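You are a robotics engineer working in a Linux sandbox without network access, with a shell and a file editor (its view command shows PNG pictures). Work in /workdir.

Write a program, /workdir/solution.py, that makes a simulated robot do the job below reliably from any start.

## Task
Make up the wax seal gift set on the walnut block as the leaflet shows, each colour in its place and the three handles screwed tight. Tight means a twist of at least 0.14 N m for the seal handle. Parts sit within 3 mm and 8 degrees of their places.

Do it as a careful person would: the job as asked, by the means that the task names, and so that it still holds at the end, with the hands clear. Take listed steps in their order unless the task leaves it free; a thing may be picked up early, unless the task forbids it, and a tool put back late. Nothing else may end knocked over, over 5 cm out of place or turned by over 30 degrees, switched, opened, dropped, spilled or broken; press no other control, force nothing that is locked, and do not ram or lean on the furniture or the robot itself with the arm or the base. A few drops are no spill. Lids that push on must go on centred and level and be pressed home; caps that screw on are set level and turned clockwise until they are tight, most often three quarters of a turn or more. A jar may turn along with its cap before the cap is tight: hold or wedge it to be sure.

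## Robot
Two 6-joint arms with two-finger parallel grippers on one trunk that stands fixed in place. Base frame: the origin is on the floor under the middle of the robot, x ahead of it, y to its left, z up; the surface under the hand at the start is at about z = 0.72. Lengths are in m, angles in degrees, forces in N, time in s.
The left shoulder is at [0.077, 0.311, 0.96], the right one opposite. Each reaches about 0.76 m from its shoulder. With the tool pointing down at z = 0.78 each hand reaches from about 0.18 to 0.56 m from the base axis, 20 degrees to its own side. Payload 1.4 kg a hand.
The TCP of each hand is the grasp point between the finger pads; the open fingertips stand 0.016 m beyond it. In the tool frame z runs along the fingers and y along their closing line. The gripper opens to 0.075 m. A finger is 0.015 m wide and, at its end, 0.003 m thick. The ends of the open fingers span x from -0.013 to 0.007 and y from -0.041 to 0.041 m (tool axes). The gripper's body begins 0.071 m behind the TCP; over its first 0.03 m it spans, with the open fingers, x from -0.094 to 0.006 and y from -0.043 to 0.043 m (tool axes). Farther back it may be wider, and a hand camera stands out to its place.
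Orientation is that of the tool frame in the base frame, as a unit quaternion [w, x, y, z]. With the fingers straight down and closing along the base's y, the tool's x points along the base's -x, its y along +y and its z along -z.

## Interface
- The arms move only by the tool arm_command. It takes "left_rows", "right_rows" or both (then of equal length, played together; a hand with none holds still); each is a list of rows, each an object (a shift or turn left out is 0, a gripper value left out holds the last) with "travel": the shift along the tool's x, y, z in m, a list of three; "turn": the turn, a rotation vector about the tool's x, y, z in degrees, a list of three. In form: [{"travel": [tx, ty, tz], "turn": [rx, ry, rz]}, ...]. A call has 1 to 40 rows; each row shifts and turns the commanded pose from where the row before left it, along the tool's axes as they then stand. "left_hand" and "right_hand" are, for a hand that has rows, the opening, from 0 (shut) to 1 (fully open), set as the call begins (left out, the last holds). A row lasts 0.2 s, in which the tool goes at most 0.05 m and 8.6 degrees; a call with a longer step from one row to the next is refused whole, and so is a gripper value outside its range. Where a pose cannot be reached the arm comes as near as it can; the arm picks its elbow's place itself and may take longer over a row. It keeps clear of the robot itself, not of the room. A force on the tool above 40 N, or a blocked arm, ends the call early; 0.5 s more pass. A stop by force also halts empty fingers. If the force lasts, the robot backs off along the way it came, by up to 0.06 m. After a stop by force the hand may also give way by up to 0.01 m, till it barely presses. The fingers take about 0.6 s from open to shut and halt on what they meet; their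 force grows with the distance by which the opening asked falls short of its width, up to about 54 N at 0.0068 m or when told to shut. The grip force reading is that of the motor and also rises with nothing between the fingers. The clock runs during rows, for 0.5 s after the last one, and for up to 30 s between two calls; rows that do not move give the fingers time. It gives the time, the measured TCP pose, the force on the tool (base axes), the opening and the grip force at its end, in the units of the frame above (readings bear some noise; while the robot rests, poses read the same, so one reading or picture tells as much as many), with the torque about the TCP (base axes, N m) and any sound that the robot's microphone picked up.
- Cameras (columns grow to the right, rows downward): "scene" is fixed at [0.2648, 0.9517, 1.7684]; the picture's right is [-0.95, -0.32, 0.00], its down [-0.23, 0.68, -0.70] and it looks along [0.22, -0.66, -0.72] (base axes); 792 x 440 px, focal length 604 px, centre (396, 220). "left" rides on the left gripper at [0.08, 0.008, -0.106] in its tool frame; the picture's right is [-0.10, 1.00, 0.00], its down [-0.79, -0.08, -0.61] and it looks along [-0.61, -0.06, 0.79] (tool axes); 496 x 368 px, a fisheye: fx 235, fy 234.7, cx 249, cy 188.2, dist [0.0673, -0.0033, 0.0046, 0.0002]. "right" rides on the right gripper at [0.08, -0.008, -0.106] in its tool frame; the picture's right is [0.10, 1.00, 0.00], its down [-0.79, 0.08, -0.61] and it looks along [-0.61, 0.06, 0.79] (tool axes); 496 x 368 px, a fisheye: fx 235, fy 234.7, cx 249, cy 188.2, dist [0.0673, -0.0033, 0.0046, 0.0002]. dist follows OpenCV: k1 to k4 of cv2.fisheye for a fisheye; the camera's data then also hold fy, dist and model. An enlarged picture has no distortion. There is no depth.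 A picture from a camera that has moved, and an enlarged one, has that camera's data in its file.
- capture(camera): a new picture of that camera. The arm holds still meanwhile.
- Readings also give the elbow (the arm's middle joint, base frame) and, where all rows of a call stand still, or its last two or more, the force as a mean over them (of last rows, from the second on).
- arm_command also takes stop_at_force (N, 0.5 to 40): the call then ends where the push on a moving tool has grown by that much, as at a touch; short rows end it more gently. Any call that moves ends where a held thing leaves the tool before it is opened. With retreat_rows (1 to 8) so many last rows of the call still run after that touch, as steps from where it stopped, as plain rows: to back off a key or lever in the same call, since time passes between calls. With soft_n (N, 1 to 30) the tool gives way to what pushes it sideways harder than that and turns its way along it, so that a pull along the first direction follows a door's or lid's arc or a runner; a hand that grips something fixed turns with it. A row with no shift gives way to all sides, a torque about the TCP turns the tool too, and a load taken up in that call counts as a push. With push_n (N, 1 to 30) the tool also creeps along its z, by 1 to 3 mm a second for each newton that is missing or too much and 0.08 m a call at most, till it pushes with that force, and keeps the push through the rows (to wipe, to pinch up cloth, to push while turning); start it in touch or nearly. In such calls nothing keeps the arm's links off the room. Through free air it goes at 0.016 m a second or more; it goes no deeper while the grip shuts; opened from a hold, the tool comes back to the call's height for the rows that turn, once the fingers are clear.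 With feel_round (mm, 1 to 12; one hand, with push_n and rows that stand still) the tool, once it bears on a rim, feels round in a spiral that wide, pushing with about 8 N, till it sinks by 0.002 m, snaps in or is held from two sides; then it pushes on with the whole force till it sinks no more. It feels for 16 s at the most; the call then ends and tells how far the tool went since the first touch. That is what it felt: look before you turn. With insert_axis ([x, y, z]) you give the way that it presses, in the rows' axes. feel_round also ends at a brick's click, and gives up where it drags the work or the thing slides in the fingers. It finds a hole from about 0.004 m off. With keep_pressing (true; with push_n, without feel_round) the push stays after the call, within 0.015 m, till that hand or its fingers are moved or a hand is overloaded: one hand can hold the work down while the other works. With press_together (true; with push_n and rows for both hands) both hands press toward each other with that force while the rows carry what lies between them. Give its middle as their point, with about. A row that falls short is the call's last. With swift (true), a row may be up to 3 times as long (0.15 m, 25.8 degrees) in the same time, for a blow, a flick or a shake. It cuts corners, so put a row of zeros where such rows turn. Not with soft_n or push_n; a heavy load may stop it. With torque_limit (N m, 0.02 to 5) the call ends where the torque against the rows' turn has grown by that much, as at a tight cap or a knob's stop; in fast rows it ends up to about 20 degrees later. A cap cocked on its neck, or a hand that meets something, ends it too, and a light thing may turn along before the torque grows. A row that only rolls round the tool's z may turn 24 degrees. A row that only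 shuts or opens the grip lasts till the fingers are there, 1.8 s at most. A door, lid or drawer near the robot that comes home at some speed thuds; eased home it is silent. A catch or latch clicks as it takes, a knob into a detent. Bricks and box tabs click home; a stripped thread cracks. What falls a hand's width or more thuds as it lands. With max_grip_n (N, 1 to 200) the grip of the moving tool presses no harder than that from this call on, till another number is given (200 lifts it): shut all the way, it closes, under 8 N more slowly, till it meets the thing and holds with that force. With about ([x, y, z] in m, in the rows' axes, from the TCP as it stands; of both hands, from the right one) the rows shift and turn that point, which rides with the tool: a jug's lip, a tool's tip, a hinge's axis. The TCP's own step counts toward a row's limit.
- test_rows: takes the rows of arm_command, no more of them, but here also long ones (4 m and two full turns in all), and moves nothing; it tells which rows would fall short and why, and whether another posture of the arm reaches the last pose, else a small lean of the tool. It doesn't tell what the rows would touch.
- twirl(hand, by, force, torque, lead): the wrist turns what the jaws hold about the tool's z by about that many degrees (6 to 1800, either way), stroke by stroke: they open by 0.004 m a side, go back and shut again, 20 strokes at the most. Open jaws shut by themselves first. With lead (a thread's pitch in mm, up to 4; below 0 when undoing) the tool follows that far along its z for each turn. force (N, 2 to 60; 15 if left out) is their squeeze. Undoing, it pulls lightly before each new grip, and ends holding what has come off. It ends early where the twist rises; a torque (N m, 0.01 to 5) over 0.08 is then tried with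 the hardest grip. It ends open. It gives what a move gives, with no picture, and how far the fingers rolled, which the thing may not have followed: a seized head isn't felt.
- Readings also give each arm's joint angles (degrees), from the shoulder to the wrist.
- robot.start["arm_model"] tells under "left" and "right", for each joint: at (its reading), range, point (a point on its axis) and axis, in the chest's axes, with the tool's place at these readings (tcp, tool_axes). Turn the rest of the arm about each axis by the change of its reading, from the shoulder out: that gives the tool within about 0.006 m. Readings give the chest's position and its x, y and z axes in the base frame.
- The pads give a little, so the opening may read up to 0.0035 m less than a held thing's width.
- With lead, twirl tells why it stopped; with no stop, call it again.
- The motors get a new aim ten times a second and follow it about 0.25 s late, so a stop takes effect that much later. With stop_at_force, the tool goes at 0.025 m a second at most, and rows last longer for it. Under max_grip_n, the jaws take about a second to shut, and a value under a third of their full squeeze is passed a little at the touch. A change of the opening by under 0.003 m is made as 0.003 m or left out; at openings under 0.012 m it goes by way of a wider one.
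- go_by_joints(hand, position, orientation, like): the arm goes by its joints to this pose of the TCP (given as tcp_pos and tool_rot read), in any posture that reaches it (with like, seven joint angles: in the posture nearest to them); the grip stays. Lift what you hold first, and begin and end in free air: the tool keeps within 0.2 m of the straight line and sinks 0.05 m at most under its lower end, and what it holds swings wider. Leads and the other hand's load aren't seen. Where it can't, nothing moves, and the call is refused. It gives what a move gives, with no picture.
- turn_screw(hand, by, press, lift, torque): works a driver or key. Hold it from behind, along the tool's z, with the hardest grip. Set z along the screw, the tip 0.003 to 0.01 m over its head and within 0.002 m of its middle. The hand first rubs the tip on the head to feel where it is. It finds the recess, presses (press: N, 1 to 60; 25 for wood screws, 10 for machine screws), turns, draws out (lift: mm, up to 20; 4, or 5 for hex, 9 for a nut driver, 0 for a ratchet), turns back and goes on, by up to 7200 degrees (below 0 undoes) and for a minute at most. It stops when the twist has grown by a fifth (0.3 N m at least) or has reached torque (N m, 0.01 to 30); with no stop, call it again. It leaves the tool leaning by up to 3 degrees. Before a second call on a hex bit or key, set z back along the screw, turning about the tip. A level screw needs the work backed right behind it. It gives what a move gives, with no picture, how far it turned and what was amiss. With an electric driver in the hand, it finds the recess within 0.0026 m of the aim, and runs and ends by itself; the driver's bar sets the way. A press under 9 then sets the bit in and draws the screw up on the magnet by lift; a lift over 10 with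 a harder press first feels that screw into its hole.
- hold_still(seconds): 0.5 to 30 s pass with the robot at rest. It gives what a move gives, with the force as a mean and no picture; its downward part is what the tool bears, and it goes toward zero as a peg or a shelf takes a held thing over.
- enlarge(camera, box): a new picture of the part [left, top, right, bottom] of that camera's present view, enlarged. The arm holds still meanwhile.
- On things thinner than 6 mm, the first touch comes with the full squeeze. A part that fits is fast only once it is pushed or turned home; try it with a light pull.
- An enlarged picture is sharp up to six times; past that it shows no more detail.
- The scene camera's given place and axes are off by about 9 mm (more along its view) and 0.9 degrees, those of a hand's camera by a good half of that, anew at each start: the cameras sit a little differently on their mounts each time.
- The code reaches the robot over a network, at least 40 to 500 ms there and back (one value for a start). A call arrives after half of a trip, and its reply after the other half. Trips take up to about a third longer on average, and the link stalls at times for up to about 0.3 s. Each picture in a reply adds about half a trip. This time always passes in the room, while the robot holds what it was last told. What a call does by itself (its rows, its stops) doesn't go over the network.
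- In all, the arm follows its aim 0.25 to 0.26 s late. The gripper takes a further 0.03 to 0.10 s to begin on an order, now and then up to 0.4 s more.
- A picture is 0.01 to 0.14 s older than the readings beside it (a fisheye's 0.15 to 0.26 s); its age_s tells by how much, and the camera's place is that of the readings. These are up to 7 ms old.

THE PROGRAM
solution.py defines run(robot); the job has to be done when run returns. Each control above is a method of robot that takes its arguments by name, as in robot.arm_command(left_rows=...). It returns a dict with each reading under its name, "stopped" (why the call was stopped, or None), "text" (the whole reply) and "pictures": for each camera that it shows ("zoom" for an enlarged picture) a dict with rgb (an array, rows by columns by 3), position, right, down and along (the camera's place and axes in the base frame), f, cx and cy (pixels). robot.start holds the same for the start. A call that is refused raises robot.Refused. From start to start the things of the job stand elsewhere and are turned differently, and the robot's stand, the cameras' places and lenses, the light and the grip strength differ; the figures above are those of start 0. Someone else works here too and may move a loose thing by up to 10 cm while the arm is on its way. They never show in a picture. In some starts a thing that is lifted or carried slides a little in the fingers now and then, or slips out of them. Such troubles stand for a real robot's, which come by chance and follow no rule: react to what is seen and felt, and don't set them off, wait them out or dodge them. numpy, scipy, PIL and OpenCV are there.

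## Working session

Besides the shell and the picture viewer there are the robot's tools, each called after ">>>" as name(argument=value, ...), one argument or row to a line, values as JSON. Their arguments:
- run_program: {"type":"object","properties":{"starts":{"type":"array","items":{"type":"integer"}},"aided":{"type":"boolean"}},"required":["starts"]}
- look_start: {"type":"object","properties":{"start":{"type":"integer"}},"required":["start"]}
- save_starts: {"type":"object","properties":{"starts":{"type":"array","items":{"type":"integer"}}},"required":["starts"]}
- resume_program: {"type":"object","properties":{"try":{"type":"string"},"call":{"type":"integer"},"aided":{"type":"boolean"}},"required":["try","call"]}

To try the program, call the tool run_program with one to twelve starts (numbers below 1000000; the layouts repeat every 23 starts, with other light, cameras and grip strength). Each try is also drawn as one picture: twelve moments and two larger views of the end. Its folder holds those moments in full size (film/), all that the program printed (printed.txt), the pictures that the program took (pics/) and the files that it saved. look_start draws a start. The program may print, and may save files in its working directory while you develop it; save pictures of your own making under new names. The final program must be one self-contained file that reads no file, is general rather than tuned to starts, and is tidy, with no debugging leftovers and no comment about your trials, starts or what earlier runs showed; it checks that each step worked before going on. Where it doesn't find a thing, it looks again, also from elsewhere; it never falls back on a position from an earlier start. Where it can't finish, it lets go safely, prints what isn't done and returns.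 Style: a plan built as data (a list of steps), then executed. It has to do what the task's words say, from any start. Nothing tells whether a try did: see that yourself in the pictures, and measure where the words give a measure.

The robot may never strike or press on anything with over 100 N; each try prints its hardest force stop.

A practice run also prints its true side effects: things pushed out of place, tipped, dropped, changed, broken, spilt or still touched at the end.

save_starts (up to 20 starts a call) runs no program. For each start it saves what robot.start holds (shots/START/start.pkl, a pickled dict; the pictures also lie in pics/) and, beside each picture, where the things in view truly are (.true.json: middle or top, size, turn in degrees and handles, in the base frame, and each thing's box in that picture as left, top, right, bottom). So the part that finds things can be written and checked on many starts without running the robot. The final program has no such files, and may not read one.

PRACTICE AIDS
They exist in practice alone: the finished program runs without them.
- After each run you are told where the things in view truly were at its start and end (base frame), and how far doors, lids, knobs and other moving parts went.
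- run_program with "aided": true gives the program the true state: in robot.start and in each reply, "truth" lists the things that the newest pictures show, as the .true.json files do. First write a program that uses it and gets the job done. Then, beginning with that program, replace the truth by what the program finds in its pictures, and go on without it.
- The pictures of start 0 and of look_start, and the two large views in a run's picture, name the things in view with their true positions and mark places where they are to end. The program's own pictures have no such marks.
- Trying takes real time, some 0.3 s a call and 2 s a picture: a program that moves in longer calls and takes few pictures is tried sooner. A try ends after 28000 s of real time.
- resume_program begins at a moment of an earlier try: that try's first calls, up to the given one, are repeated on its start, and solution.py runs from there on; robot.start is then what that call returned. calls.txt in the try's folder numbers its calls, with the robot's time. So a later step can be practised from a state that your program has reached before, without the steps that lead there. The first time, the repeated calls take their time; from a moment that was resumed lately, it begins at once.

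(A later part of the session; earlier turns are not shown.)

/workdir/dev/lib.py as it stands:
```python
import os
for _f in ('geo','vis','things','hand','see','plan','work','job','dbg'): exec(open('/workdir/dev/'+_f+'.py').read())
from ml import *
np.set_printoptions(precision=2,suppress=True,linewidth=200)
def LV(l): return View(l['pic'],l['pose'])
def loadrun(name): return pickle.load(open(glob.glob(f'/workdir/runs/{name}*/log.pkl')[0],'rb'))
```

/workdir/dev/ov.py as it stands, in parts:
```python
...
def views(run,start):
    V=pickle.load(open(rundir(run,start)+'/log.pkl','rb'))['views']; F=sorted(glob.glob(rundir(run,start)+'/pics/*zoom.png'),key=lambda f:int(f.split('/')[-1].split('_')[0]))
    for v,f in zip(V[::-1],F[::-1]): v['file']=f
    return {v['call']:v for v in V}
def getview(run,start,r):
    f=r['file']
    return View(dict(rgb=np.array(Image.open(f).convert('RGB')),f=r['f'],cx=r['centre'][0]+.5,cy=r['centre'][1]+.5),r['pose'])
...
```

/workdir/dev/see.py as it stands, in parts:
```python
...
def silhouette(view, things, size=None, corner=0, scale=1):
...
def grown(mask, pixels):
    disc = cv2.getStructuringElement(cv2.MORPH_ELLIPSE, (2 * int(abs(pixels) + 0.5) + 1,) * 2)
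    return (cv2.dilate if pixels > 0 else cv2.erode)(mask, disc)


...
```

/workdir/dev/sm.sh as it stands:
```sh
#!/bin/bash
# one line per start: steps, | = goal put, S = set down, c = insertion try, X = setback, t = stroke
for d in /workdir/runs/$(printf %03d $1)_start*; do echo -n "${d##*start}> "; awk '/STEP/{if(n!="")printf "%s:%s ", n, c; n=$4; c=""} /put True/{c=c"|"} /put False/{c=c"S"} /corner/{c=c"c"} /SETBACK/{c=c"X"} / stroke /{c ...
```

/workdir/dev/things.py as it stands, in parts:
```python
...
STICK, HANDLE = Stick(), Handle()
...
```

>>> run_program(
  starts=[210,211,212,213,214,215,216,217,218,219],
  aided=true,
)

```text
start 210: the program ran to its end; ended at 1782 s after 1021 calls; force stops 0; side effects: none; picture: runs/046_start210/film.png
truly, at the start (base frame, m): square seal die middle [0.618, -0.188, 0.741], turned -130.0 degrees; hexagonal seal die middle [0.601, -0.094, 0.741], turned 22.0 degrees; triangular seal die middle [0.368, -0.106, 0.727], turned 95.0 degrees; sealing wax stick middle [0.469, 0.367, 0.736], turned -108.0 degrees; sealing wax stick middle [0.43, 0.508, 0.734], turned -180.0 degrees; sealing wax stick middle [0.384, 0.171, 0.726], turned 4.0 degrees; sealing wax stick middle [0.583, 0.437, 0.736], turned -166.0 degrees; tea light middle [0.561, 0.337, 0.737], turned 34.0 degrees; seal handle middle [0.394, -0.239, 0.739], turned -143.0 degrees; seal handle middle [0.48, -0.11, 0.741], turned -91.0 degrees; seal handle middle [0.66, 0.041, 0.734], turned -43.0 degrees; round stamp middle [0.46, -0.57, 0.736], turned -90.0 degrees; folded blue t-shirt middle [0.29, -0.647, 0.751], turned -89.0 degrees; folded blue t-shirt middle [0.294, -0.654, 0.73], turned -91.0 degrees; walnut gift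 block middle [0.515, 0.125, 0.738], turned -90.0 degrees; seal set kit board middle [0.515, 0.125, 0.732], turned -90.0 degrees
truly, at the end (base frame, m): square seal die middle [0.552, 0.086, 0.753], turned -93.0 degrees; hexagonal seal die middle [0.552, 0.026, 0.753], turned 85.0 degrees; triangular seal die middle [0.482, 0.082, 0.753], turned 148.0 degrees; sealing wax stick middle [0.516, 0.231, 0.748], turned -90.0 degrees; sealing wax stick middle [0.517, 0.201, 0.748], turned 90.0 degrees; sealing wax stick middle [0.517, 0.17, 0.748], turned 90.0 degrees; sealing wax stick middle [0.516, 0.141, 0.748], turned -90.0 degrees; tea light middle [0.48, 0.027, 0.749], turned -42.0 degrees; seal handle middle [0.552, 0.086, 0.795], turned -133.0 degrees; seal handle middle [0.552, 0.026, 0.795], turned -78.0 degrees; seal handle middle [0.484, 0.086, 0.795], turned -90.0 degrees; folded blue t-shirt middle [0.29, -0.647, 0.751], turned -89.0 degrees; round stamp middle [0.46, -0.57, 0.736], turned -90.0 degrees; folded blue t-shirt middle [0.294, -0.654, 0.73], turned -91.0 degrees

start 211: the program ran to its end; ended at 2009 s after 936 calls; force stops 0; side effects: none; picture: runs/046_start211/film.png
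truly, at the start (base frame, m): square seal die middle [0.482, -0.426, 0.741], turned 67.0 degrees; hexagonal seal die middle [0.446, -0.282, 0.741], turned 125.0 degrees; triangular seal die middle [0.377, -0.157, 0.732], turned 87.0 degrees; sealing wax stick middle [0.371, 0.113, 0.726], turned -5.0 degrees; sealing wax stick middle [0.49, 0.132, 0.736], turned 83.0 degrees; sealing wax stick middle [0.627, 0.231, 0.736], turned -16.0 degrees; sealing wax stick middle [0.427, 0.31, 0.727], turned 95.0 degrees; tea light middle [0.531, 0.318, 0.728], turned -30.0 degrees; seal handle middle [0.663, -0.263, 0.732], turned 16.0 degrees; seal handle middle [0.289, -0.133, 0.732], turned 43.0 degrees; seal handle middle [0.54, -0.317, 0.747], turned -76.0 degrees; walnut gift block middle [0.515, -0.075, 0.738], turned -90.0 degrees; seal set kit board middle [0.515, -0.075, 0.732], turned -90.0 degrees
truly, at the end (base frame, m): square seal die middle [0.552, -0.114, 0.753], turned 87.0 degrees; hexagonal seal die middle [0.552, -0.174, 0.753], turned 146.0 degrees; triangular seal die middle [0.482, -0.11, 0.753], turned 28.0 degrees; sealing wax stick middle [0.517, 0.031, 0.748], turned -90.0 degrees; sealing wax stick middle [0.516, 0.001, 0.748], turned 90.0 degrees; sealing wax stick middle [0.517, -0.03, 0.748], turned -90.0 degrees; sealing wax stick middle [0.516, -0.059, 0.748], turned 90.0 degrees; tea light middle [0.481, -0.172, 0.749], turned 79.0 degrees; seal handle middle [0.552, -0.114, 0.795], turned 127.0 degrees; seal handle middle [0.552, -0.174, 0.795], turned -136.0 degrees; seal handle middle [0.484, -0.114, 0.795], turned 26.0 degrees; round stamp middle [0.46, -0.77, 0.736], turned -90.0 degrees; folded blue t-shirt middle [0.29, -0.847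, 0.751], turned -89.0 degrees
truly, parts that move: embossing roller carrier plate slides from 0 (shut) to 250 (open) mm: 0 at the start, 0 to 0 on the way, 0 at the end

start 212: the program ran to its end; ended at 1670 s after 889 calls; force stops 0; side effects: none; picture: runs/046_start212/film.png
truly, at the start (base frame, m): square seal die middle [0.628, -0.286, 0.741], turned -38.0 degrees; hexagonal seal die middle [0.614, -0.364, 0.741], turned -111.0 degrees; triangular seal die middle [0.509, -0.332, 0.741], turned 164.0 degrees; sealing wax stick middle [0.46, 0.315, 0.727], turned -84.0 degrees; sealing wax stick middle [0.594, 0.301, 0.735], turned -53.0 degrees; sealing wax stick middle [0.426, 0.079, 0.736], turned -87.0 degrees; sealing wax stick middle [0.492, 0.213, 0.736], turned -29.0 degrees; tea light middle [0.376, 0.186, 0.728], turned -57.0 degrees; seal handle middle [0.602, -0.296, 0.741], turned -161.0 degrees; seal handle middle [0.389, -0.306, 0.738], turned 119.0 degrees; seal handle middle [0.464, -0.417, 0.741], turned -104.0 degrees; embossing roller carrier plate middle [0.66, 0.715, 0.865], slid to 0.0 (shut 0.0, open 0.25); folded blue t-shirt middle [0.29, -0.847, 0.751], turned -89.0 degrees; round stamp middle [0.46, -0.77, 0.736], turned -90.0 degrees; folded blue t-shirt middle [0.294, -0.854, 0.73], turned -91.0 degrees
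truly, at the end (base frame, m): square seal die middle [0.552, -0.114, 0.753], turned -3.0 degrees; hexagonal seal die middle [0.552, -0.174, 0.753], turned -95.0 degrees; triangular seal die middle [0.489, -0.114, 0.753], turned -92.0 degrees; sealing wax stick middle [0.517, 0.032, 0.748], turned -90.0 degrees; sealing wax stick middle [0.517, 0.001, 0.748], turned -90.0 degrees; sealing wax stick middle [0.517, -0.029, 0.748], turned -90.0 degrees; sealing wax stick middle [0.517, -0.058, 0.748], turned -90.0 degrees; tea light middle [0.48, -0.172, 0.749], turned 167.0 degrees; seal handle middle [0.552, -0.114, 0.795], turned -31.0 degrees; seal handle middle [0.552, -0.174, 0.795], turned -139.0 degrees; seal handle middle [0.484, -0.114, 0.795], turned -115.0 degrees; round stamp middle [0.46, -0.77, 0.736], turned -90.0 degrees
truly, parts that move: embossing roller carrier plate slides from 0 (shut) to 250 (open) mm: 0 at the start, 0 to 0 on the way, 0 at the end

start 213: the program ran to its end; ended at 1721 s after 952 calls; force stops 0; side effects: none; picture: runs/046_start213/film.png
truly, at the start (base frame, m): square seal die middle [0.513, -0.353, 0.739], turned -141.0 degrees; hexagonal seal die middle [0.596, -0.356, 0.738], turned -116.0 degrees; triangular seal die middle [0.656, -0.207, 0.727], turned -77.0 degrees; sealing wax stick middle [0.625, 0.2, 0.736], turned 172.0 degrees; sealing wax stick middle [0.506, 0.247, 0.736], turned 10.0 degrees; sealing wax stick middle [0.379, 0.382, 0.727], turned 161.0 degrees; sealing wax stick middle [0.563, 0.359, 0.736], turned -124.0 degrees; tea light middle [0.58, 0.215, 0.737], turned 88.0 degrees; seal handle middle [0.394, -0.238, 0.739], turned -115.0 degrees; seal handle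 middle [0.507, -0.274, 0.741], turned 15.0 degrees; seal handle middle [0.537, -0.174, 0.745], turned -159.0 degrees; folded blue t-shirt middle [0.29, -0.747, 0.751], turned -89.0 degrees; round stamp middle [0.46, -0.67, 0.736], turned -90.0 degrees; folded blue t-shirt middle [0.294, -0.754, 0.73], turned -91.0 degrees
truly, at the end (base frame, m): square seal die middle [0.552, -0.014, 0.753], turned -3.0 degrees; hexagonal seal die middle [0.552, -0.074, 0.753], turned 26.0 degrees; triangular seal die middle [0.489, -0.014, 0.753], turned -92.0 degrees; sealing wax stick middle [0.517, 0.131, 0.748], turned -90.0 degrees; sealing wax stick middle [0.516, 0.1, 0.748], turned 90.0 degrees; sealing wax stick middle [0.517, 0.072, 0.748], turned 90.0 degrees; sealing wax stick middle [0.517, 0.042, 0.748], turned -90.0 degrees; tea light middle [0.48, -0.071, 0.749], turned 45.0 degrees; seal handle middle [0.552, -0.014, 0.795], turned -165.0 degrees; seal handle middle [0.552, -0.074, 0.795], turned -146.0 degrees; seal handle middle [0.484, -0.014, 0.795], turned -113.0 degrees; round stamp middle [0.46, -0.67, 0.736], turned -90.0 degrees; folded blue t-shirt middle [0.29, -0.747, 0.751], turned -89.0 degrees; folded blue t-shirt middle [0.294, -0.754, 0.73], turned -91.0 degrees
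Setback on the way to the red stick in slot 1: the red stick has slipped
Setback on the way to the purple stick in slot 4: the fingers have missed the purple stick

start 214: the program ran to its end; ended at 1713 s after 937 calls; force stops 0; side effects: none; picture: runs/046_start214/film.png
truly, at the start (base frame, m): square seal die middle [0.388, -0.412, 0.732], turned 141.0 degrees; hexagonal seal die middle [0.514, -0.41, 0.737], turned -96.0 degrees; triangular seal die middle [0.442, -0.383, 0.741], turned 69.0 degrees; sealing wax stick middle [0.436, 0.245, 0.736], turned 50.0 degrees; sealing wax stick middle [0.378, 0.114, 0.726], turned 1.0 degrees; sealing wax stick middle [0.447, 0.354, 0.735], turned 36.0 degrees; sealing wax stick middle [0.396, -0.032, 0.736], turned 150.0 degrees; tea light middle [0.603, 0.331, 0.737], turned 147.0 degrees; seal handle middle [0.638, -0.282, 0.738], turned 88.0 degrees; seal handle middle [0.645, -0.118, 0.736], turned 19.0 degrees; seal handle middle [0.561, -0.452, 0.732], turned -160.0 degrees; walnut gift block middle [0.515, -0.025, 0.738], turned -90.0 degrees; seal set kit board middle [0.515, -0.025, 0.732], turned -90.0 degrees
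truly, at the end (base frame, m): square seal die middle [0.552, -0.064, 0.753], turned -93.0 degrees; hexagonal seal die middle [0.552, -0.124, 0.753], turned -35.0 degrees; triangular seal die middle [0.481, -0.068, 0.753], turned 148.0 degrees; sealing wax stick middle [0.516, 0.08, 0.748], turned 90.0 degrees; sealing wax stick middle [0.516, 0.051, 0.748], turned 90.0 degrees; sealing wax stick middle [0.517, 0.022, 0.748], turned 90.0 degrees; sealing wax stick middle [0.517, -0.008, 0.748], turned 90.0 degrees; tea light middle [0.481, -0.122, 0.749], turned 113.0 degrees; seal handle middle [0.552, -0.064, 0.795], turned 32.0 degrees; seal handle middle [0.552, -0.124, 0.795], turned -153.0 degrees; seal handle middle [0.484, -0.064, 0.795], turned -44.0 degrees; round stamp middle [0.46, -0.72, 0.736], turned -90.0 degrees; folded blue t-shirt middle [0.29, -0.797, 0.751], turned -89.0 degrees; folded blue t-shirt middle [0.294, -0.804, 0.73], turned -91.0 degrees

start 215: the program ran to its end; ended at 1481 s after 847 calls; force stops 0; side effects: none; picture: runs/046_start215/film.png
truly, at the start (base frame, m): square seal die middle [0.423, -0.366, 0.732], turned 38.0 degrees; hexagonal seal die middle [0.648, -0.039, 0.737], turned 97.0 degrees; triangular seal die middle [0.628, 0.113, 0.741], turned -83.0 degrees; sealing wax stick middle [0.418, 0.303, 0.736], turned 85.0 degrees; sealing wax stick middle [0.513, 0.272, 0.736], turned -176.0 degrees; sealing wax stick middle [0.5, 0.367, 0.736], turned 134.0 degrees; sealing wax stick middle [0.375, 0.395, 0.727], turned 163.0 degrees; tea light middle [0.604, 0.264, 0.737], turned -147.0 degrees; seal handle middle [0.419, -0.274, 0.741], turned -138.0 degrees; seal handle middle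 [0.43, -0.22, 0.741], turned -111.0 degrees; seal handle middle [0.529, -0.27, 0.743], turned -154.0 degrees; walnut gift block middle [0.515, 0.025, 0.738], turned -90.0 degrees; seal set kit board middle [0.515, 0.025, 0.732], turned -90.0 degrees
truly, at the end (base frame, m): square seal die middle [0.553, -0.014, 0.753], turned 177.0 degrees; hexagonal seal die middle [0.552, -0.074, 0.753], turned 147.0 degrees; triangular seal die middle [0.49, -0.014, 0.753], turned -92.0 degrees; sealing wax stick middle [0.516, 0.131, 0.748], turned 90.0 degrees; sealing wax stick middle [0.518, 0.101, 0.748], turned -90.0 degrees; sealing wax stick middle [0.516, 0.071, 0.748], turned 90.0 degrees; sealing wax stick middle [0.517, 0.042, 0.748], turned 90.0 degrees; tea light middle [0.481, -0.073, 0.749], turned 160.0 degrees; seal handle middle [0.553, -0.014, 0.795], turned -109.0 degrees; seal handle middle [0.552, -0.074, 0.795], turned -106.0 degrees; seal handle middle [0.485, -0.014, 0.795], turned -83.0 degrees; round stamp middle [0.46, -0.67, 0.736], turned -90.0 degrees; folded blue t-shirt middle [0.29, -0.747, 0.751], turned -89.0 degrees; folded blue t-shirt middle [0.294, -0.754, 0.73], turned -91.0 degrees

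start 216: the program ran to its end; ended at 1965 s after 1022 calls; force stops 0; side effects: none; picture: runs/046_start216/film.png
truly, at the start (base frame, m): square seal die middle [0.613, -0.263, 0.741], turned 133.0 degrees; hexagonal seal die middle [0.428, -0.148, 0.741], turned -24.0 degrees; triangular seal die middle [0.371, 0.122, 0.732], turned 66.0 degrees; sealing wax stick middle [0.53, 0.33, 0.736], turned -92.0 degrees; sealing wax stick middle [0.382, 0.199, 0.734], turned 32.0 degrees; sealing wax stick middle [0.375, 0.401, 0.726], turned 40.0 degrees; sealing wax stick middle [0.467, 0.392, 0.736], turned 145.0 degrees; tea light middle [0.56, 0.375, 0.737], turned -84.0 degrees; seal handle middle [0.503, -0.245, 0.743], turned -175.0 degrees; seal handle middle [0.488, -0.156, 0.741], turned -23.0 degrees; seal handle middle [0.737, -0.053, 0.732], turned 7.0 degrees; walnut gift block middle [0.515, 0.025, 0.738], turned -90.0 degrees; seal set kit board middle [0.515, 0.025, 0.732], turned -90.0 degrees; folded blue t-shirt middle [0.29, -0.747, 0.751], turned -89.0 degrees; round stamp middle [0.46, -0.67, 0.736], turned -90.0 degrees; folded blue t-shirt middle [0.294, -0.754, 0.73], turned -91.0 degrees
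truly, at the end (base frame, m): square seal die middle [0.553, -0.016, 0.753], turned 87.0 degrees; hexagonal seal die middle [0.553, -0.076, 0.753], turned -95.0 degrees; triangular seal die middle [0.482, -0.02, 0.753], turned 148.0 degrees; sealing wax stick middle [0.516, 0.13, 0.748], turned -90.0 degrees; sealing wax stick middle [0.518, 0.099, 0.748], turned 90.0 degrees; sealing wax stick middle [0.518, 0.07, 0.748], turned -90.0 degrees; sealing wax stick middle [0.516, 0.04, 0.748], turned 90.0 degrees; tea light middle [0.481, -0.074, 0.749], turned -125.0 degrees; seal handle middle [0.553, -0.016, 0.795], turned -108.0 degrees; seal handle middle [0.553, -0.076, 0.795], turned -5.0 degrees; seal handle middle [0.485, -0.016, 0.795], turned 10.0 degrees; folded blue t-shirt middle [0.29, -0.747, 0.751], turned -89.0 degrees; round stamp middle [0.46, -0.67, 0.736], turned -90.0 degrees; folded blue t-shirt middle [0.294, -0.754, 0.73], turned -91.0 degrees
Setback on the way to the teal handle tight on the square die: the teal handle has slipped

start 217: the program ran to its end; ended at 2120 s after 1084 calls; force stops 0; side effects: none; picture: runs/046_start217/film.png
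truly, at the start (base frame, m): square seal die middle [0.397, -0.039, 0.741], turned 130.0 degrees; hexagonal seal die middle [0.378, -0.215, 0.732], turned 137.0 degrees; triangular seal die middle [0.447, -0.245, 0.741], turned -139.0 degrees; sealing wax stick middle [0.465, 0.415, 0.736], turned -85.0 degrees; sealing wax stick middle [0.494, 0.328, 0.736], turned -104.0 degrees; sealing wax stick middle [0.381, 0.345, 0.734], turned 67.0 degrees; sealing wax stick middle [0.375, 0.219, 0.734], turned -105.0 degrees; tea light middle [0.507, 0.493, 0.737], turned -117.0 degrees; seal handle middle [0.588, -0.309, 0.732], turned 123.0 degrees; seal handle middle [0.714, -0.033, 0.732], turned -99.0 degrees; seal handle middle [0.387, 0.081, 0.736], turned 143.0 degrees; folded blue t-shirt middle [0.29, -0.647, 0.751], turned -89.0 degrees; folded blue t-shirt middle [0.294, -0.654, 0.73], turned -91.0 degrees; round stamp middle [0.46, -0.57, 0.736], turned -90.0 degrees
truly, at the end (base frame, m): square seal die middle [0.552, 0.085, 0.753], turned 177.0 degrees; hexagonal seal die middle [0.552, 0.025, 0.753], turned 85.0 degrees; triangular seal die middle [0.481, 0.081, 0.753], turned 148.0 degrees; sealing wax stick middle [0.516, 0.23, 0.748], turned -90.0 degrees; sealing wax stick middle [0.515, 0.201, 0.748], turned -90.0 degrees; sealing wax stick middle [0.517, 0.17, 0.748], turned 90.0 degrees; sealing wax stick middle [0.517, 0.14, 0.748], turned -90.0 degrees; tea light middle [0.48, 0.027, 0.749], turned -176.0 degrees; seal handle middle [0.552, 0.085, 0.795], turned 121.0 degrees; seal handle middle [0.552, 0.025, 0.795], turned 12.0 degrees; seal handle middle [0.484, 0.085, 0.795], turned 100.0 degrees; folded blue t-shirt middle [0.29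, -0.647, 0.751], turned -89.0 degrees; folded blue t-shirt middle [0.294, -0.654, 0.73], turned -91.0 degrees; round stamp middle [0.46, -0.57, 0.736], turned -90.0 degrees; walnut gift block middle [0.516, 0.125, 0.738], turned -90.0 degrees
Setback on the way to the triangular die in the triangular pocket: not in place: triangular die

start 218: the program ran to its end; ended at 2667 s after 1534 calls; force stops 0; side effects: none; picture: runs/046_start218/film.png
truly, at the start (base frame, m): square seal die middle [0.459, 0.029, 0.741], turned 2.0 degrees; hexagonal seal die middle [0.511, -0.04, 0.741], turned 149.0 degrees; triangular seal die middle [0.431, 0.129, 0.737], turned -119.0 degrees; sealing wax stick middle [0.426, 0.361, 0.726], turned 154.0 degrees; sealing wax stick middle [0.547, 0.32, 0.736], turned 79.0 degrees; sealing wax stick middle [0.559, 0.513, 0.734], turned -1.0 degrees; sealing wax stick middle [0.644, 0.502, 0.735], turned -139.0 degrees; tea light middle [0.504, 0.504, 0.734], turned 125.0 degrees; seal handle middle [0.562, -0.168, 0.741], turned 9.0 degrees; seal handle middle [0.427, -0.268, 0.732], turned -129.0 degrees; seal handle middle [0.73, -0.101, 0.732], turned 48.0 degrees; folded blue t-shirt middle [0.34, -0.647, 0.751], turned -89.0 degrees; round stamp middle [0.51, -0.57, 0.736], turned -90.0 degrees; folded blue t-shirt middle [0.344, -0.654, 0.73], turned -91.0 degrees; walnut gift block middle [0.565, 0.125, 0.738], turned -90.0 degrees; seal set kit board middle [0.565, 0.125, 0.732], turned -90.0 degrees
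truly, at the end (base frame, m): square seal die middle [0.603, 0.084, 0.753], turned 87.0 degrees; hexagonal seal die middle [0.603, 0.024, 0.753], turned 145.0 degrees; triangular seal die middle [0.54, 0.084, 0.753], turned -92.0 degrees; sealing wax stick middle [0.567, 0.228, 0.748], turned 90.0 degrees; sealing wax stick middle [0.567, 0.199, 0.748], turned 90.0 degrees; sealing wax stick middle [0.568, 0.169, 0.748], turned -90.0 degrees; sealing wax stick middle [0.567, 0.139, 0.748], turned -90.0 degrees; tea light middle [0.532, 0.026, 0.749], turned -10.0 degrees; seal handle middle [0.603, 0.084, 0.795], turned 133.0 degrees; seal handle middle [0.603, 0.024, 0.795], turned 59.0 degrees; seal handle middle [0.535, 0.084, 0.795], turned -11.0 degrees; folded blue t-shirt middle [0.34, -0.647, 0.751], turned -89.0 degrees; folded blue t-shirt middle [0.344, -0.654, 0.73], turned -91.0 degrees; round stamp middle [0.51, -0.57, 0.736], turned -90.0 degrees
Setback on the way to the red stick in slot 1: the red stick has slipped
Setback on the way to the red stick in slot 1: the red stick has slipped
Setback on the way to the red stick in slot 1: the red stick was not found
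Setback on the way to the red stick in slot 1: the red stick was not found
Setback on the way to the red stick in slot 1: the red stick was not found
Setback on the way to the red stick in slot 1: the red stick was not found
Setback on the way to the red stick in slot 1: the red stick was not found
Setback on the way to the red stick in slot 1: the red stick was not found
Setback on the way to the teal handle tight on the square die: the teal handle has slipped

start 219: the program ran to its end; ended at 1746 s after 910 calls; force stops 0; side effects: none; picture: runs/046_start219/film.png
truly, at the start (base frame, m): square seal die middle [0.368, -0.011, 0.732], turned 105.0 degrees; hexagonal seal die middle [0.48, -0.206, 0.741], turned 106.0 degrees; triangular seal die middle [0.39, -0.306, 0.732], turned -17.0 degrees; sealing wax stick middle [0.432, 0.284, 0.736], turned -173.0 degrees; sealing wax stick middle [0.555, 0.347, 0.736], turned 179.0 degrees; sealing wax stick middle [0.429, 0.438, 0.736], turned -149.0 degrees; sealing wax stick middle [0.587, 0.429, 0.736], turned 94.0 degrees; tea light middle [0.402, 0.169, 0.737], turned -120.0 degrees; seal handle middle [0.526, -0.257, 0.743], turned -150.0 degrees; seal handle middle [0.514, -0.394, 0.732], turned -64.0 degrees; seal handle middle [0.473, -0.094, 0.741], turned -114.0 degrees; folded blue t-shirt middle [0.29, -0.697, 0.751], turned -89.0 degrees; round stamp middle [0.46, -0.62, 0.736], turned -90.0 degrees; folded blue t-shirt middle [0.294, -0.704, 0.73], turned -91.0 degrees
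truly, at the end (base frame, m): square seal die middle [0.553, 0.034, 0.753], turned 177.0 degrees; hexagonal seal die middle [0.553, -0.026, 0.753], turned 85.0 degrees; triangular seal die middle [0.482, 0.03, 0.753], turned 148.0 degrees; sealing wax stick middle [0.517, 0.179, 0.748], turned -90.0 degrees; sealing wax stick middle [0.517, 0.15, 0.748], turned 90.0 degrees; sealing wax stick middle [0.518, 0.12, 0.748], turned -90.0 degrees; sealing wax stick middle [0.516, 0.089, 0.748], turned 90.0 degrees; tea light middle [0.481, -0.024, 0.749], turned 168.0 degrees; seal handle middle [0.553, 0.034, 0.795], turned -103.0 degrees; seal handle middle [0.553, -0.026, 0.795], turned -113.0 degrees; seal handle middle [0.485, 0.035, 0.795], turned -67.0 degrees; round stamp middle [0.46, -0.62, 0.736], turned -90.0 degrees; folded blue t-shirt middle [0.29, -0.697, 0.751], turned -89.0 degrees; folded blue t-shirt middle [0.294, -0.704, 0.73], turned -91.0 degrees
```

```bash
cd /workdir/dev && ./sm.sh 46; awk '$1>=60 && $1<=215' ../runs/046_start218/trace.txt | grep -v -E "anchor|settle|loc q|board q" | cut -c1-230 | head -120
```

```text
210> 2:|c 3:|c 4:S|c 5:|c 7:|c 8:|c 9:|cc 10:S|c 12:S 13:S|cT 14:S|ccT 15:|cT [1021 1782 END cpu 128 rss 314]
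211> 2:S|c 3:|c 4:|c 5:|ccc 7:S|c 8:|c 9:|c 10:|c 13:S|ccT 14:S|cT 15:|cT [936 2009 END cpu 113 rss 313]
212> 2:|c 3:|c 4:|c 5:|c 7:S|c 8:|c 9:|c 10:|c 13:S|cT 14:|cT 15:|cccT [889 1670 END cpu 101 rss 318]
213> 2:SX 2:|c 3:|c 4:|c 5:X 5:|c 7:|c 8:|c 9:|cc 10:S|cc 13:S|cT 14:|cT 15:S|cT [952 1721 END cpu 125 rss 314]
214> 2:|c 3:S|c 4:|c 5:|c 7:|c 8:|c 9:|cc 10:|c 12:S 13:S|ccT 14:|cT 15:S|cT [937 1713 END cpu 126 rss 332]
215> 2:|c 3:|c 4:|c 5:|c 7:|c 8:|c 9:S|c 10:|c 13:|ccT 14:|cT 15:|cT [847 1481 END cpu 107 rss 299]
216> 2:|c 3:|c 4:S|c 5:|c 7:|c 8:|c 9:|c 10:|c 12:S 13:SXX 13:|cT 14:S|cT 15:|cT [1022 1965 END cpu 159 rss 301]
217> 2:|c 3:|c 4:|cccc 5:|c 7:|c 8:|c 9:|cc 10:|cccccccX 10:|c 12:S 13:S|ccT 14:|ccT 15:|cT [1084 2120 END cpu 152 rss 335]
218> 2:SX 2:SX 2:X 2:X 2:X 2:X 2:X 2:X 3:|c 4:|c 5:S|c 7:|c 8:|c 9:|cc 10:|c 12:S 13:SX 13:SS|cT 14:S|ccT 15:|cT 2:|c [1534 2667 END cpu 340 rss 336]
219> 2:|c 3:|c 4:|c 5:|c 7:|c 8:S|c 9:|cc 10:|c 13:S|ccT 14:|cT 15:S|cT [910 1746 END cpu 121 rss 309]
 61  113    see teal hand 0.42 [  -3 -292   -6] t83 TRUE[ 0 -1 -1] t84; hexagonal 0.56 [ -54 -165   -6] t1 TRUE[ 0  0 -1] t0; yellow ha 0.76 [ 164 -226  -14] t80
 61  113 STEP 2 the red stick in slot 1 cpu 31
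 67  126    see red stick 0.73 [-139  236  -21] t90 TRUE[ 0  0 -1] t90
 67  126  take left  cost 1.4 w15 open21 lean0 roll-0 skew0 room42
 70  133    see red stick 0.74 [-138  238  -21] t90 TRUE[-1 -2 -1] t90
 70  133  take left  cost -0.1 w15 open21 lean2 roll0 skew0 room41
 75  140   shut w14.1 g16.5 F [0.2, -0.1, 3.1]
 77  142   lag [ 0.9  0.4 -2.1]
 78  142    fit red stick q0.83 at [-143.8  236.8   20. ] t89.0 moved [-1.4 -0.2  0.2] [ 0.2 -0.8 -2.8] TRUE[-1 -1  0] t90
 78  142  put False [-206.4  160.1  -21.8] r[29.7  5.2 19.5]
 79  146   ! left F [0.4 0.  0.5] stopped in row 13 (left hand): the held thing left the tool; the commanded pose is now the measured one stopped in row 13 (left hand): the held thing left the tool; the commanded pose is now the m
 79  146 SETBACK the red stick has slipped
 79  146 RECOVER 
 82  149 STEP 2 the red stick in slot 1 cpu 34
 85  154    see red stick 0.74 [-150  172  -21] t89 TRUE[ 0  0 -1] t90
 85  154  take left  cost 0.6 w15 open29 lean15 roll1 skew0 room42
 88  161    see red stick 0.73 [-150  172  -21] t88 TRUE[ 0  0 -1] t90; green sti 0.53 [-19 195 -11] t1 TRUE[ 1  0 -1] t0
 88  161  take left  cost -0.9 w15 open29 lean15 roll2 skew0 room41
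 93  168   shut w14.3 g16.3 F [0.1, 0.0, -0.9]
 95  170   lag [-0.3  0.8 -1.7]
 96  170    fit red stick q0.80 at [-157.5  176.7   20.9] t88.8 moved [0.1 0.3 0.3] [ 0.3  0.2 -1. ] TRUE[-2 -1  0] t90
 96  170  put False [-205.1  160.3   -8.8] r[150.   0.   0.]
 97  172   ! left F [ 2.2 -0.8 -0.3] stopped in row 6 (left hand): the held thing left the tool; the commanded pose is now the measured one stopped in row 6 (left hand): the held thing left the tool; the commanded pose is now the 
 97  172 SETBACK the red stick has slipped
 97  172 RECOVER 
100  176 STEP 2 the red stick in slot 1 cpu 37
103  181    see 
107  185    see green sti 0.64 [-18 196 -11] t1; blue stic 0.47 [ -5 389 -15] t8; purple st 0.84 [ 79 377 -12] t11; tea light 0.70 [-60 380 -14] t21; pink hand 0.19 [-136  144  -13] t86; triangula 0.46 [-139    7  -10] t39
110  191    see green sti 0.67 [-18 195 -11] t0
113  195    see blue stic 0.68 [ -5 389 -15] t8; purple st 0.88 [ 80 378 -13] t11; tea light 0.74 [-61 380 -14] t21 TRUE[ 0 -1  0] t22
117  200    see blue stic 0.69 [ -5 389 -15] t7; purple st 0.82 [ 77 377 -11] t13; tea light 0.77 [-60 380 -14] t21
120  205    see green sti 0.74 [-18 195 -11] t0; blue stic 0.47 [ -5 389 -15] t8; purple st 0.50 [ 81 379 -13] t5; tea light 0.29 [-60 381 -14] t20; pink hand 0.18 [-139  145  -13] t88; triangula 0.44 [-138    5  -12] t35
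123  210    see pink hand 0.78 [-138 -394  -16] t84; teal hand 0.68 [  -1 -294   -7] t86; square di 0.59 [-110  -95   -4] t18; triangula 0.50 [-139    6  -12] t22; hexagonal 0.54 [ -54 -165   -6] t2
129  223    see pink hand 0.83 [-138 -392  -16] t84; teal hand 0.69 [  -2 -292   -7] t85; square di 0.46 [-106  -97   -5] t6; hexagonal 0.26 [ -54 -164   -6] t3
132  230    see teal hand 0.72 [  -3 -293   -7] t85; yellow ha 0.72 [ 165 -226  -15] t82
135  235    see purple st 0.30 [ 77 374 -12] t12; teal hand 0.42 [  -2 -292   -7] t84 TRUE[-1 -1  0] t84; hexagonal 0.59 [ -54 -165   -6] t1 TRUE[ 0  0 -1] t0; yellow ha 0.75 [ 166 -226  -15] t83
140  247    see green sti 0.63 [-18 195 -12] t1 TRUE[0 0 0] t0; yellow ha 0.53 [ 166 -226  -16] t83
143  252    see blue stic 0.81 [ -5 389 -14] t8 TRUE[-1 -1  0] t8; purple st 0.82 [ 79 378 -13] t12; tea light 0.52 [-60 379 -14] t21 TRUE[-1  0  0] t22; tea light 0.15 [246 205 -20] t1; tea light 0.17 [244 164 -20] t1; tea light 
147  258    see green sti 0.78 [-18 195 -11] t1; blue stic 0.66 [-10 390  -9] t3; purple st 0.31 [ 78 378 -11] t13; tea light 0.73 [-60 380 -14] t21
150  262    see green sti 0.79 [-18 195 -11] t1; green sti 0.17 [-88  13  -4] t37; pink hand 0.23 [-139  146  -11] t85; square di 0.55 [-106  -97   -6] t0; triangula 0.39 [-138    5  -13] t18; yellow ha 0.25 [ -61 -156    3] t109
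154  270    see tea light 0.20 [  29 -282   -3] t17; pink hand 0.70 [-139 -394  -16] t83; teal hand 0.23 [  -2 -293   -7] t83; triangula 0.67 [-138    7  -12] t21; square di 0.58 [-106  -96   -6] t0; yellow ha 0.73 [ 167 -227  -16
159  283    see pink hand 0.79 [-138 -393  -16] t84; teal hand 0.74 [  -2 -292   -7] t85
162  288    see teal hand 0.73 [  -3 -293   -6] t87 TRUE[ 0  0 -1] t84; yellow ha 0.59 [ 165 -226  -15] t82
166  294    see hexagonal 0.53 [ -54 -165   -7] t1 TRUE[0 0 0] t0; yellow ha 0.85 [ 167 -226  -16] t83
166  294 SETBACK the red stick was not found
166  294 RECOVER 
169  301 STEP 2 the red stick in slot 1 cpu 72
174  312    see green sti 0.65 [-18 195 -11] t1
178  316    see blue stic 0.69 [ -5 389 -14] t8; purple st 0.88 [ 79 378 -13] t11; tea light 0.70 [-61 380 -14] t20 TRUE[ 0 -1  0] t22; tea light 0.15 [253 279 -20] t1; tea light 0.19 [244 247 -20] t2
182  322    see blue stic 0.67 [ -5 389 -15] t8; purple st 0.80 [ 77 377 -11] t13; tea light 0.76 [-60 380 -14] t21
185  326    see green sti 0.76 [-18 195 -11] t0; blue stic 0.49 [ -6 390 -14] t5; purple st 0.40 [ 75 374 -10] t40; pink hand 0.18 [-139  145  -13] t87; triangula 0.54 [-138    5  -12] t35
188  332    see pink hand 0.78 [-139 -394  -16] t83; teal hand 0.71 [  -2 -294   -6] t87; square di 0.61 [-110  -95   -3] t19; triangula 0.50 [-139    6  -12] t22; hexagonal 0.59 [ -53 -165   -7] t0
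194  345    see pink hand 0.83 [-138 -392  -16] t84; teal hand 0.71 [  -2 -292   -7] t85; square di 0.48 [-105  -95   -7] t0
197  351    see teal hand 0.70 [  -3 -292   -7] t85; yellow ha 0.74 [ 166 -226  -15] t81
200  356    see purple st 0.31 [ 79 375 -13] t12; teal hand 0.42 [  -2 -292   -7] t84 TRUE[-1 -1  0] t84; hexagonal 0.59 [ -54 -165   -6] t1 TRUE[ 0  0 -1] t0; yellow ha 0.73 [ 166 -226  -15] t83
207  370    see green sti 0.63 [-18 195 -11] t1 TRUE[ 0  0 -1] t0; yellow ha 0.52 [ 166 -226  -16] t83
210  375    see blue stic 0.80 [ -5 389 -14] t9 TRUE[-1 -1  0] t8; purple st 0.82 [ 80 378 -13] t12; tea light 0.53 [-60 379 -14] t22 TRUE[-1  0  0] t22; tea light 0.16 [246 205 -20] t1; tea light 0.21 [243 148 -20] t2; tea light 
213  379    see green sti 0.78 [-18 195 -11] t1; blue stic 0.68 [-11 389  -9] t3; purple st 0.30 [ 77 376 -10] t14; tea light 0.74 [-60 380 -14] t21
```

```bash
cd /workdir/dev && cat mo.py | head -40; python3 mo.py 46 218:96 218:103 218:107o 218:120o 218:150 218:150o cols=3 w=500; grep -E "red sti" ../runs/046_start218/trace.txt | awk '$1>1400' | cut -c1-200 | head -5
```

```text
"""mo.py RUN start:call ... [cols= w=] raw pictures (o: with overlay)"""
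import sys; from ov import *
A=dict(a.split('=') for a in sys.argv[2:] if '=' in a); ims=[]
for a in sys.argv[2:]:
    if '=' in a: continue
    s,c=a.split(':'); o=c.endswith('o'); c=c.rstrip('o')
    if c.startswith('f'):
        f=sorted(glob.glob(rundir(sys.argv[1],s)+'/film/*.png'))[int(c[1:])]; im=Image.open(f).convert('RGB'); c=f.split('/')[-1]
    else:
        r=views(sys.argv[1],s)[int(c)]; v=getview(sys.argv[1],s,r)
        im=Image.fromarray(overlay(v,[(FIXTURE,HERE,(0,255,255))]*('loc' in r)+[(PARTS[n].form.shape,T,(255,0,255)) for n,T,q in r['items']]) if o else v.rgb)
    ImageDraw.Draw(im).text((3,15),'%s:%s'%(s,c),fill=(255,255,0)); ims.append(np.array(im))
mont(ims,cols=int(A.get('cols',3)),w=int(A['w']) if 'w' in A else None)
1503 2627 STEP 2 the red stick in slot 1 cpu 337
1507 2631    see red stick 0.82 [-136  152  -15] t14 TRUE[1 0 0] t14
1510 2638    see red stick 0.79 [-136  152  -15] t16 TRUE[1 0 0] t14
1519 2648    fit red stick q0.81 at [-139.5  154.8   20.7] t15.9 moved [-1.8 -0.  -0.3] [-0.1 -1.6 -1.2] TRUE[1 0 0] t15
1522 2654    fit red stick q0.80 at [ -1.  109.   27.3] t0.5 moved [-0.1 -0.1  0.1] [-0. -0.  0.] TRUE[ 2 -1  0] t1
```

View /tmp/m.png

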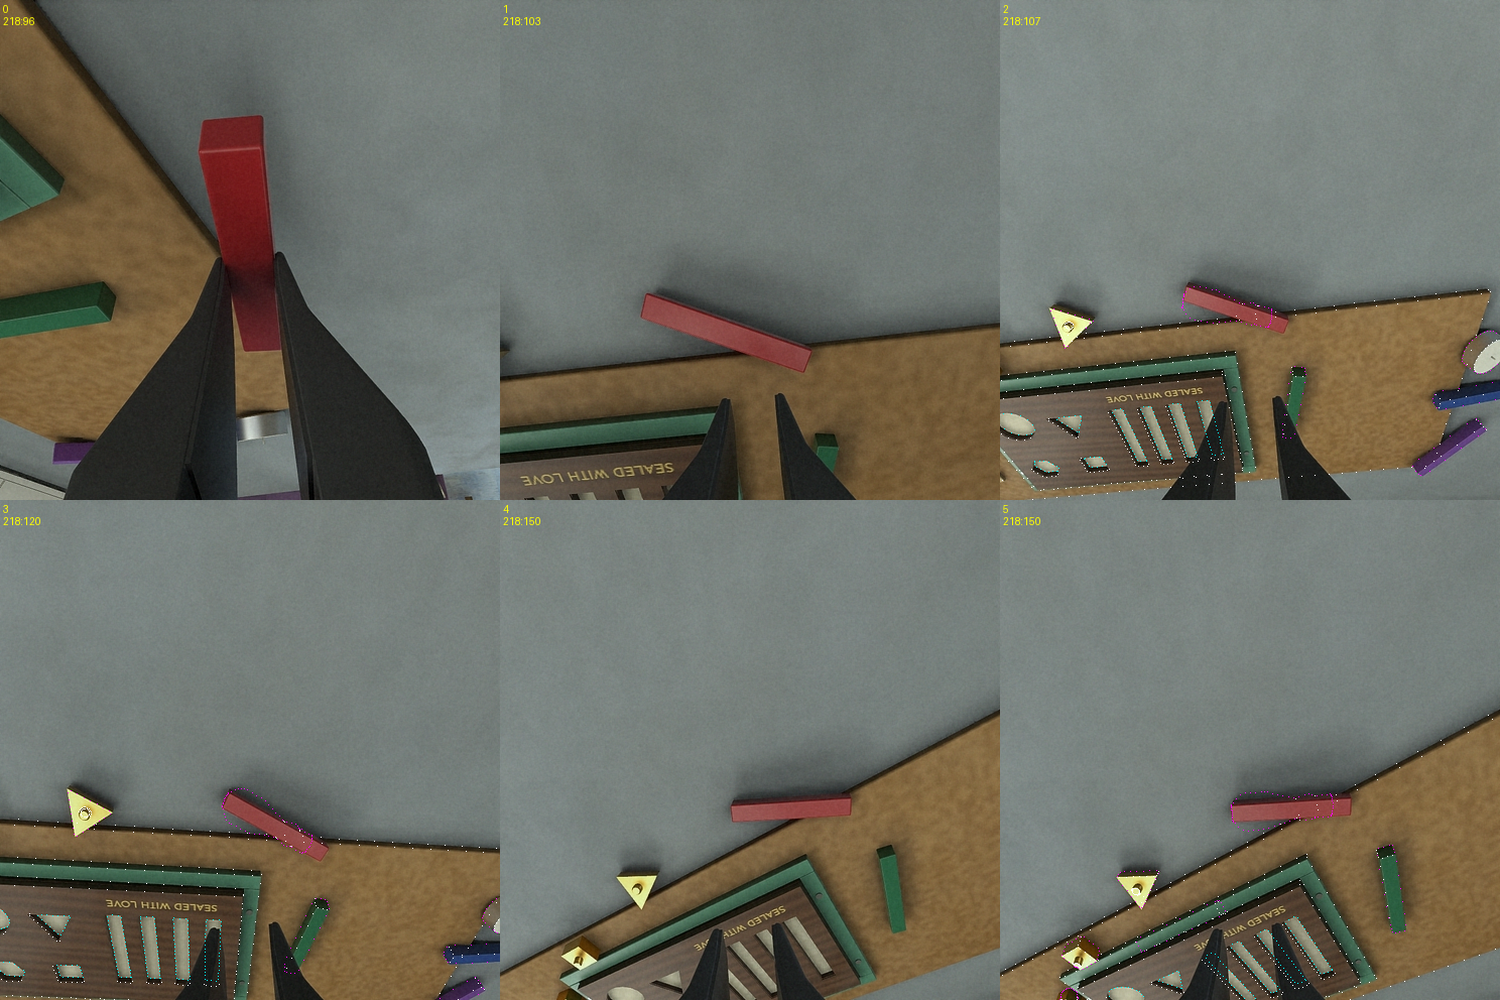

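```bash
cd /workdir/dev && cat ov.py | head -40; cat > c100.py <<'E'
from ov import *
V=views(46,218)
for c,px in ((103,(226,333)),(120,(275,325)),(150,(290,307)),(96,(235,200))):
    v=getview(46,218,V[c]); k=v.rgb.shape[0]/500; x,y=int(px[0]*k),int(px[1]*k); print(c,v.rgb.shape,v.rgb[y,x],v.tone[y-2:y+3,x-2:x+3].mean((0,1)).round(2).tolist())
for c in (123,129):
    v=getview(46,218,V[c]); T=[T for n,T,q in V[c]['items'] if 'pink' in n][0]; m=grown(silhouette(v,[(HANDLE.skin,T)]),-2)>0
    print(c,np.percentile(v.tone[m],[10,50,90],axis=0).round(2).tolist())
E
OMP_NUM_THREADS=1 python3 c100.py
```

```text
"""ov.py RUN START calls [cols width]: overlays"""
from lib import *
from PIL import Image, ImageDraw
def rundir(run,start): return glob.glob(f'/workdir/runs/{int(run):03d}_start{start}')[0]
def views(run,start):
    V=pickle.load(open(rundir(run,start)+'/log.pkl','rb'))['views']; F=sorted(glob.glob(rundir(run,start)+'/pics/*zoom.png'),key=lambda f:int(f.split('/')[-1].split('_')[0]))
    for v,f in zip(V[::-1],F[::-1]): v['file']=f
    return {v['call']:v for v in V}
def getview(run,start,r):
    f=r['file']
    return View(dict(rgb=np.array(Image.open(f).convert('RGB')),f=r['f'],cx=r['centre'][0]+.5,cy=r['centre'][1]+.5),r['pose'])
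if __name__=='__main__':
    run,start=sys.argv[1:3]; V=views(run,start); ims=[]; calls=[]
    for a in sys.argv[3].split(','):
        lo,hi=map(int,(a+'-'+a).split('-')[:2]); calls+=[c for c in V if lo<=c<=hi]
    for c in calls:
        r=V[c]; v=getview(run,start,r)
        im=Image.fromarray(overlay(v,[(FIXTURE,HERE,(0,255,255))]*('loc' in r)+[(PARTS[n].form.shape,T,(255,0,255)) for n,T,q in r['items']]))
        ImageDraw.Draw(im).text((3,15),'call %d'%c,fill=(255,255,0)); ims.append(np.array(im))
    mont(ims,cols=int(sys.argv[4]) if len(sys.argv)>4 else 3,w=int(sys.argv[5]) if len(sys.argv)>5 else None)
103 (496, 496, 3) [141  74  69] [4.650000095367432, 1.1399999856948853, 0.05000000074505806]
120 (496, 496, 3) [147  74  72] [4.650000095367432, 1.2100000381469727, 0.03999999910593033]
150 (496, 496, 3) [145  70  69] [4.650000095367432, 1.2300000190734863, 0.05000000074505806]
96 (496, 496, 3) [109  25  25] [4.03000020980835, 2.309999942779541, -0.029999999329447746]
123 [[4.48, 0.66, -0.31], [4.84, 0.79, -0.24], [5.16, 0.87, -0.13]]
129 [[4.78, 0.84, -0.19], [5.07, 0.99, -0.14], [5.2, 1.04, -0.1]]
```

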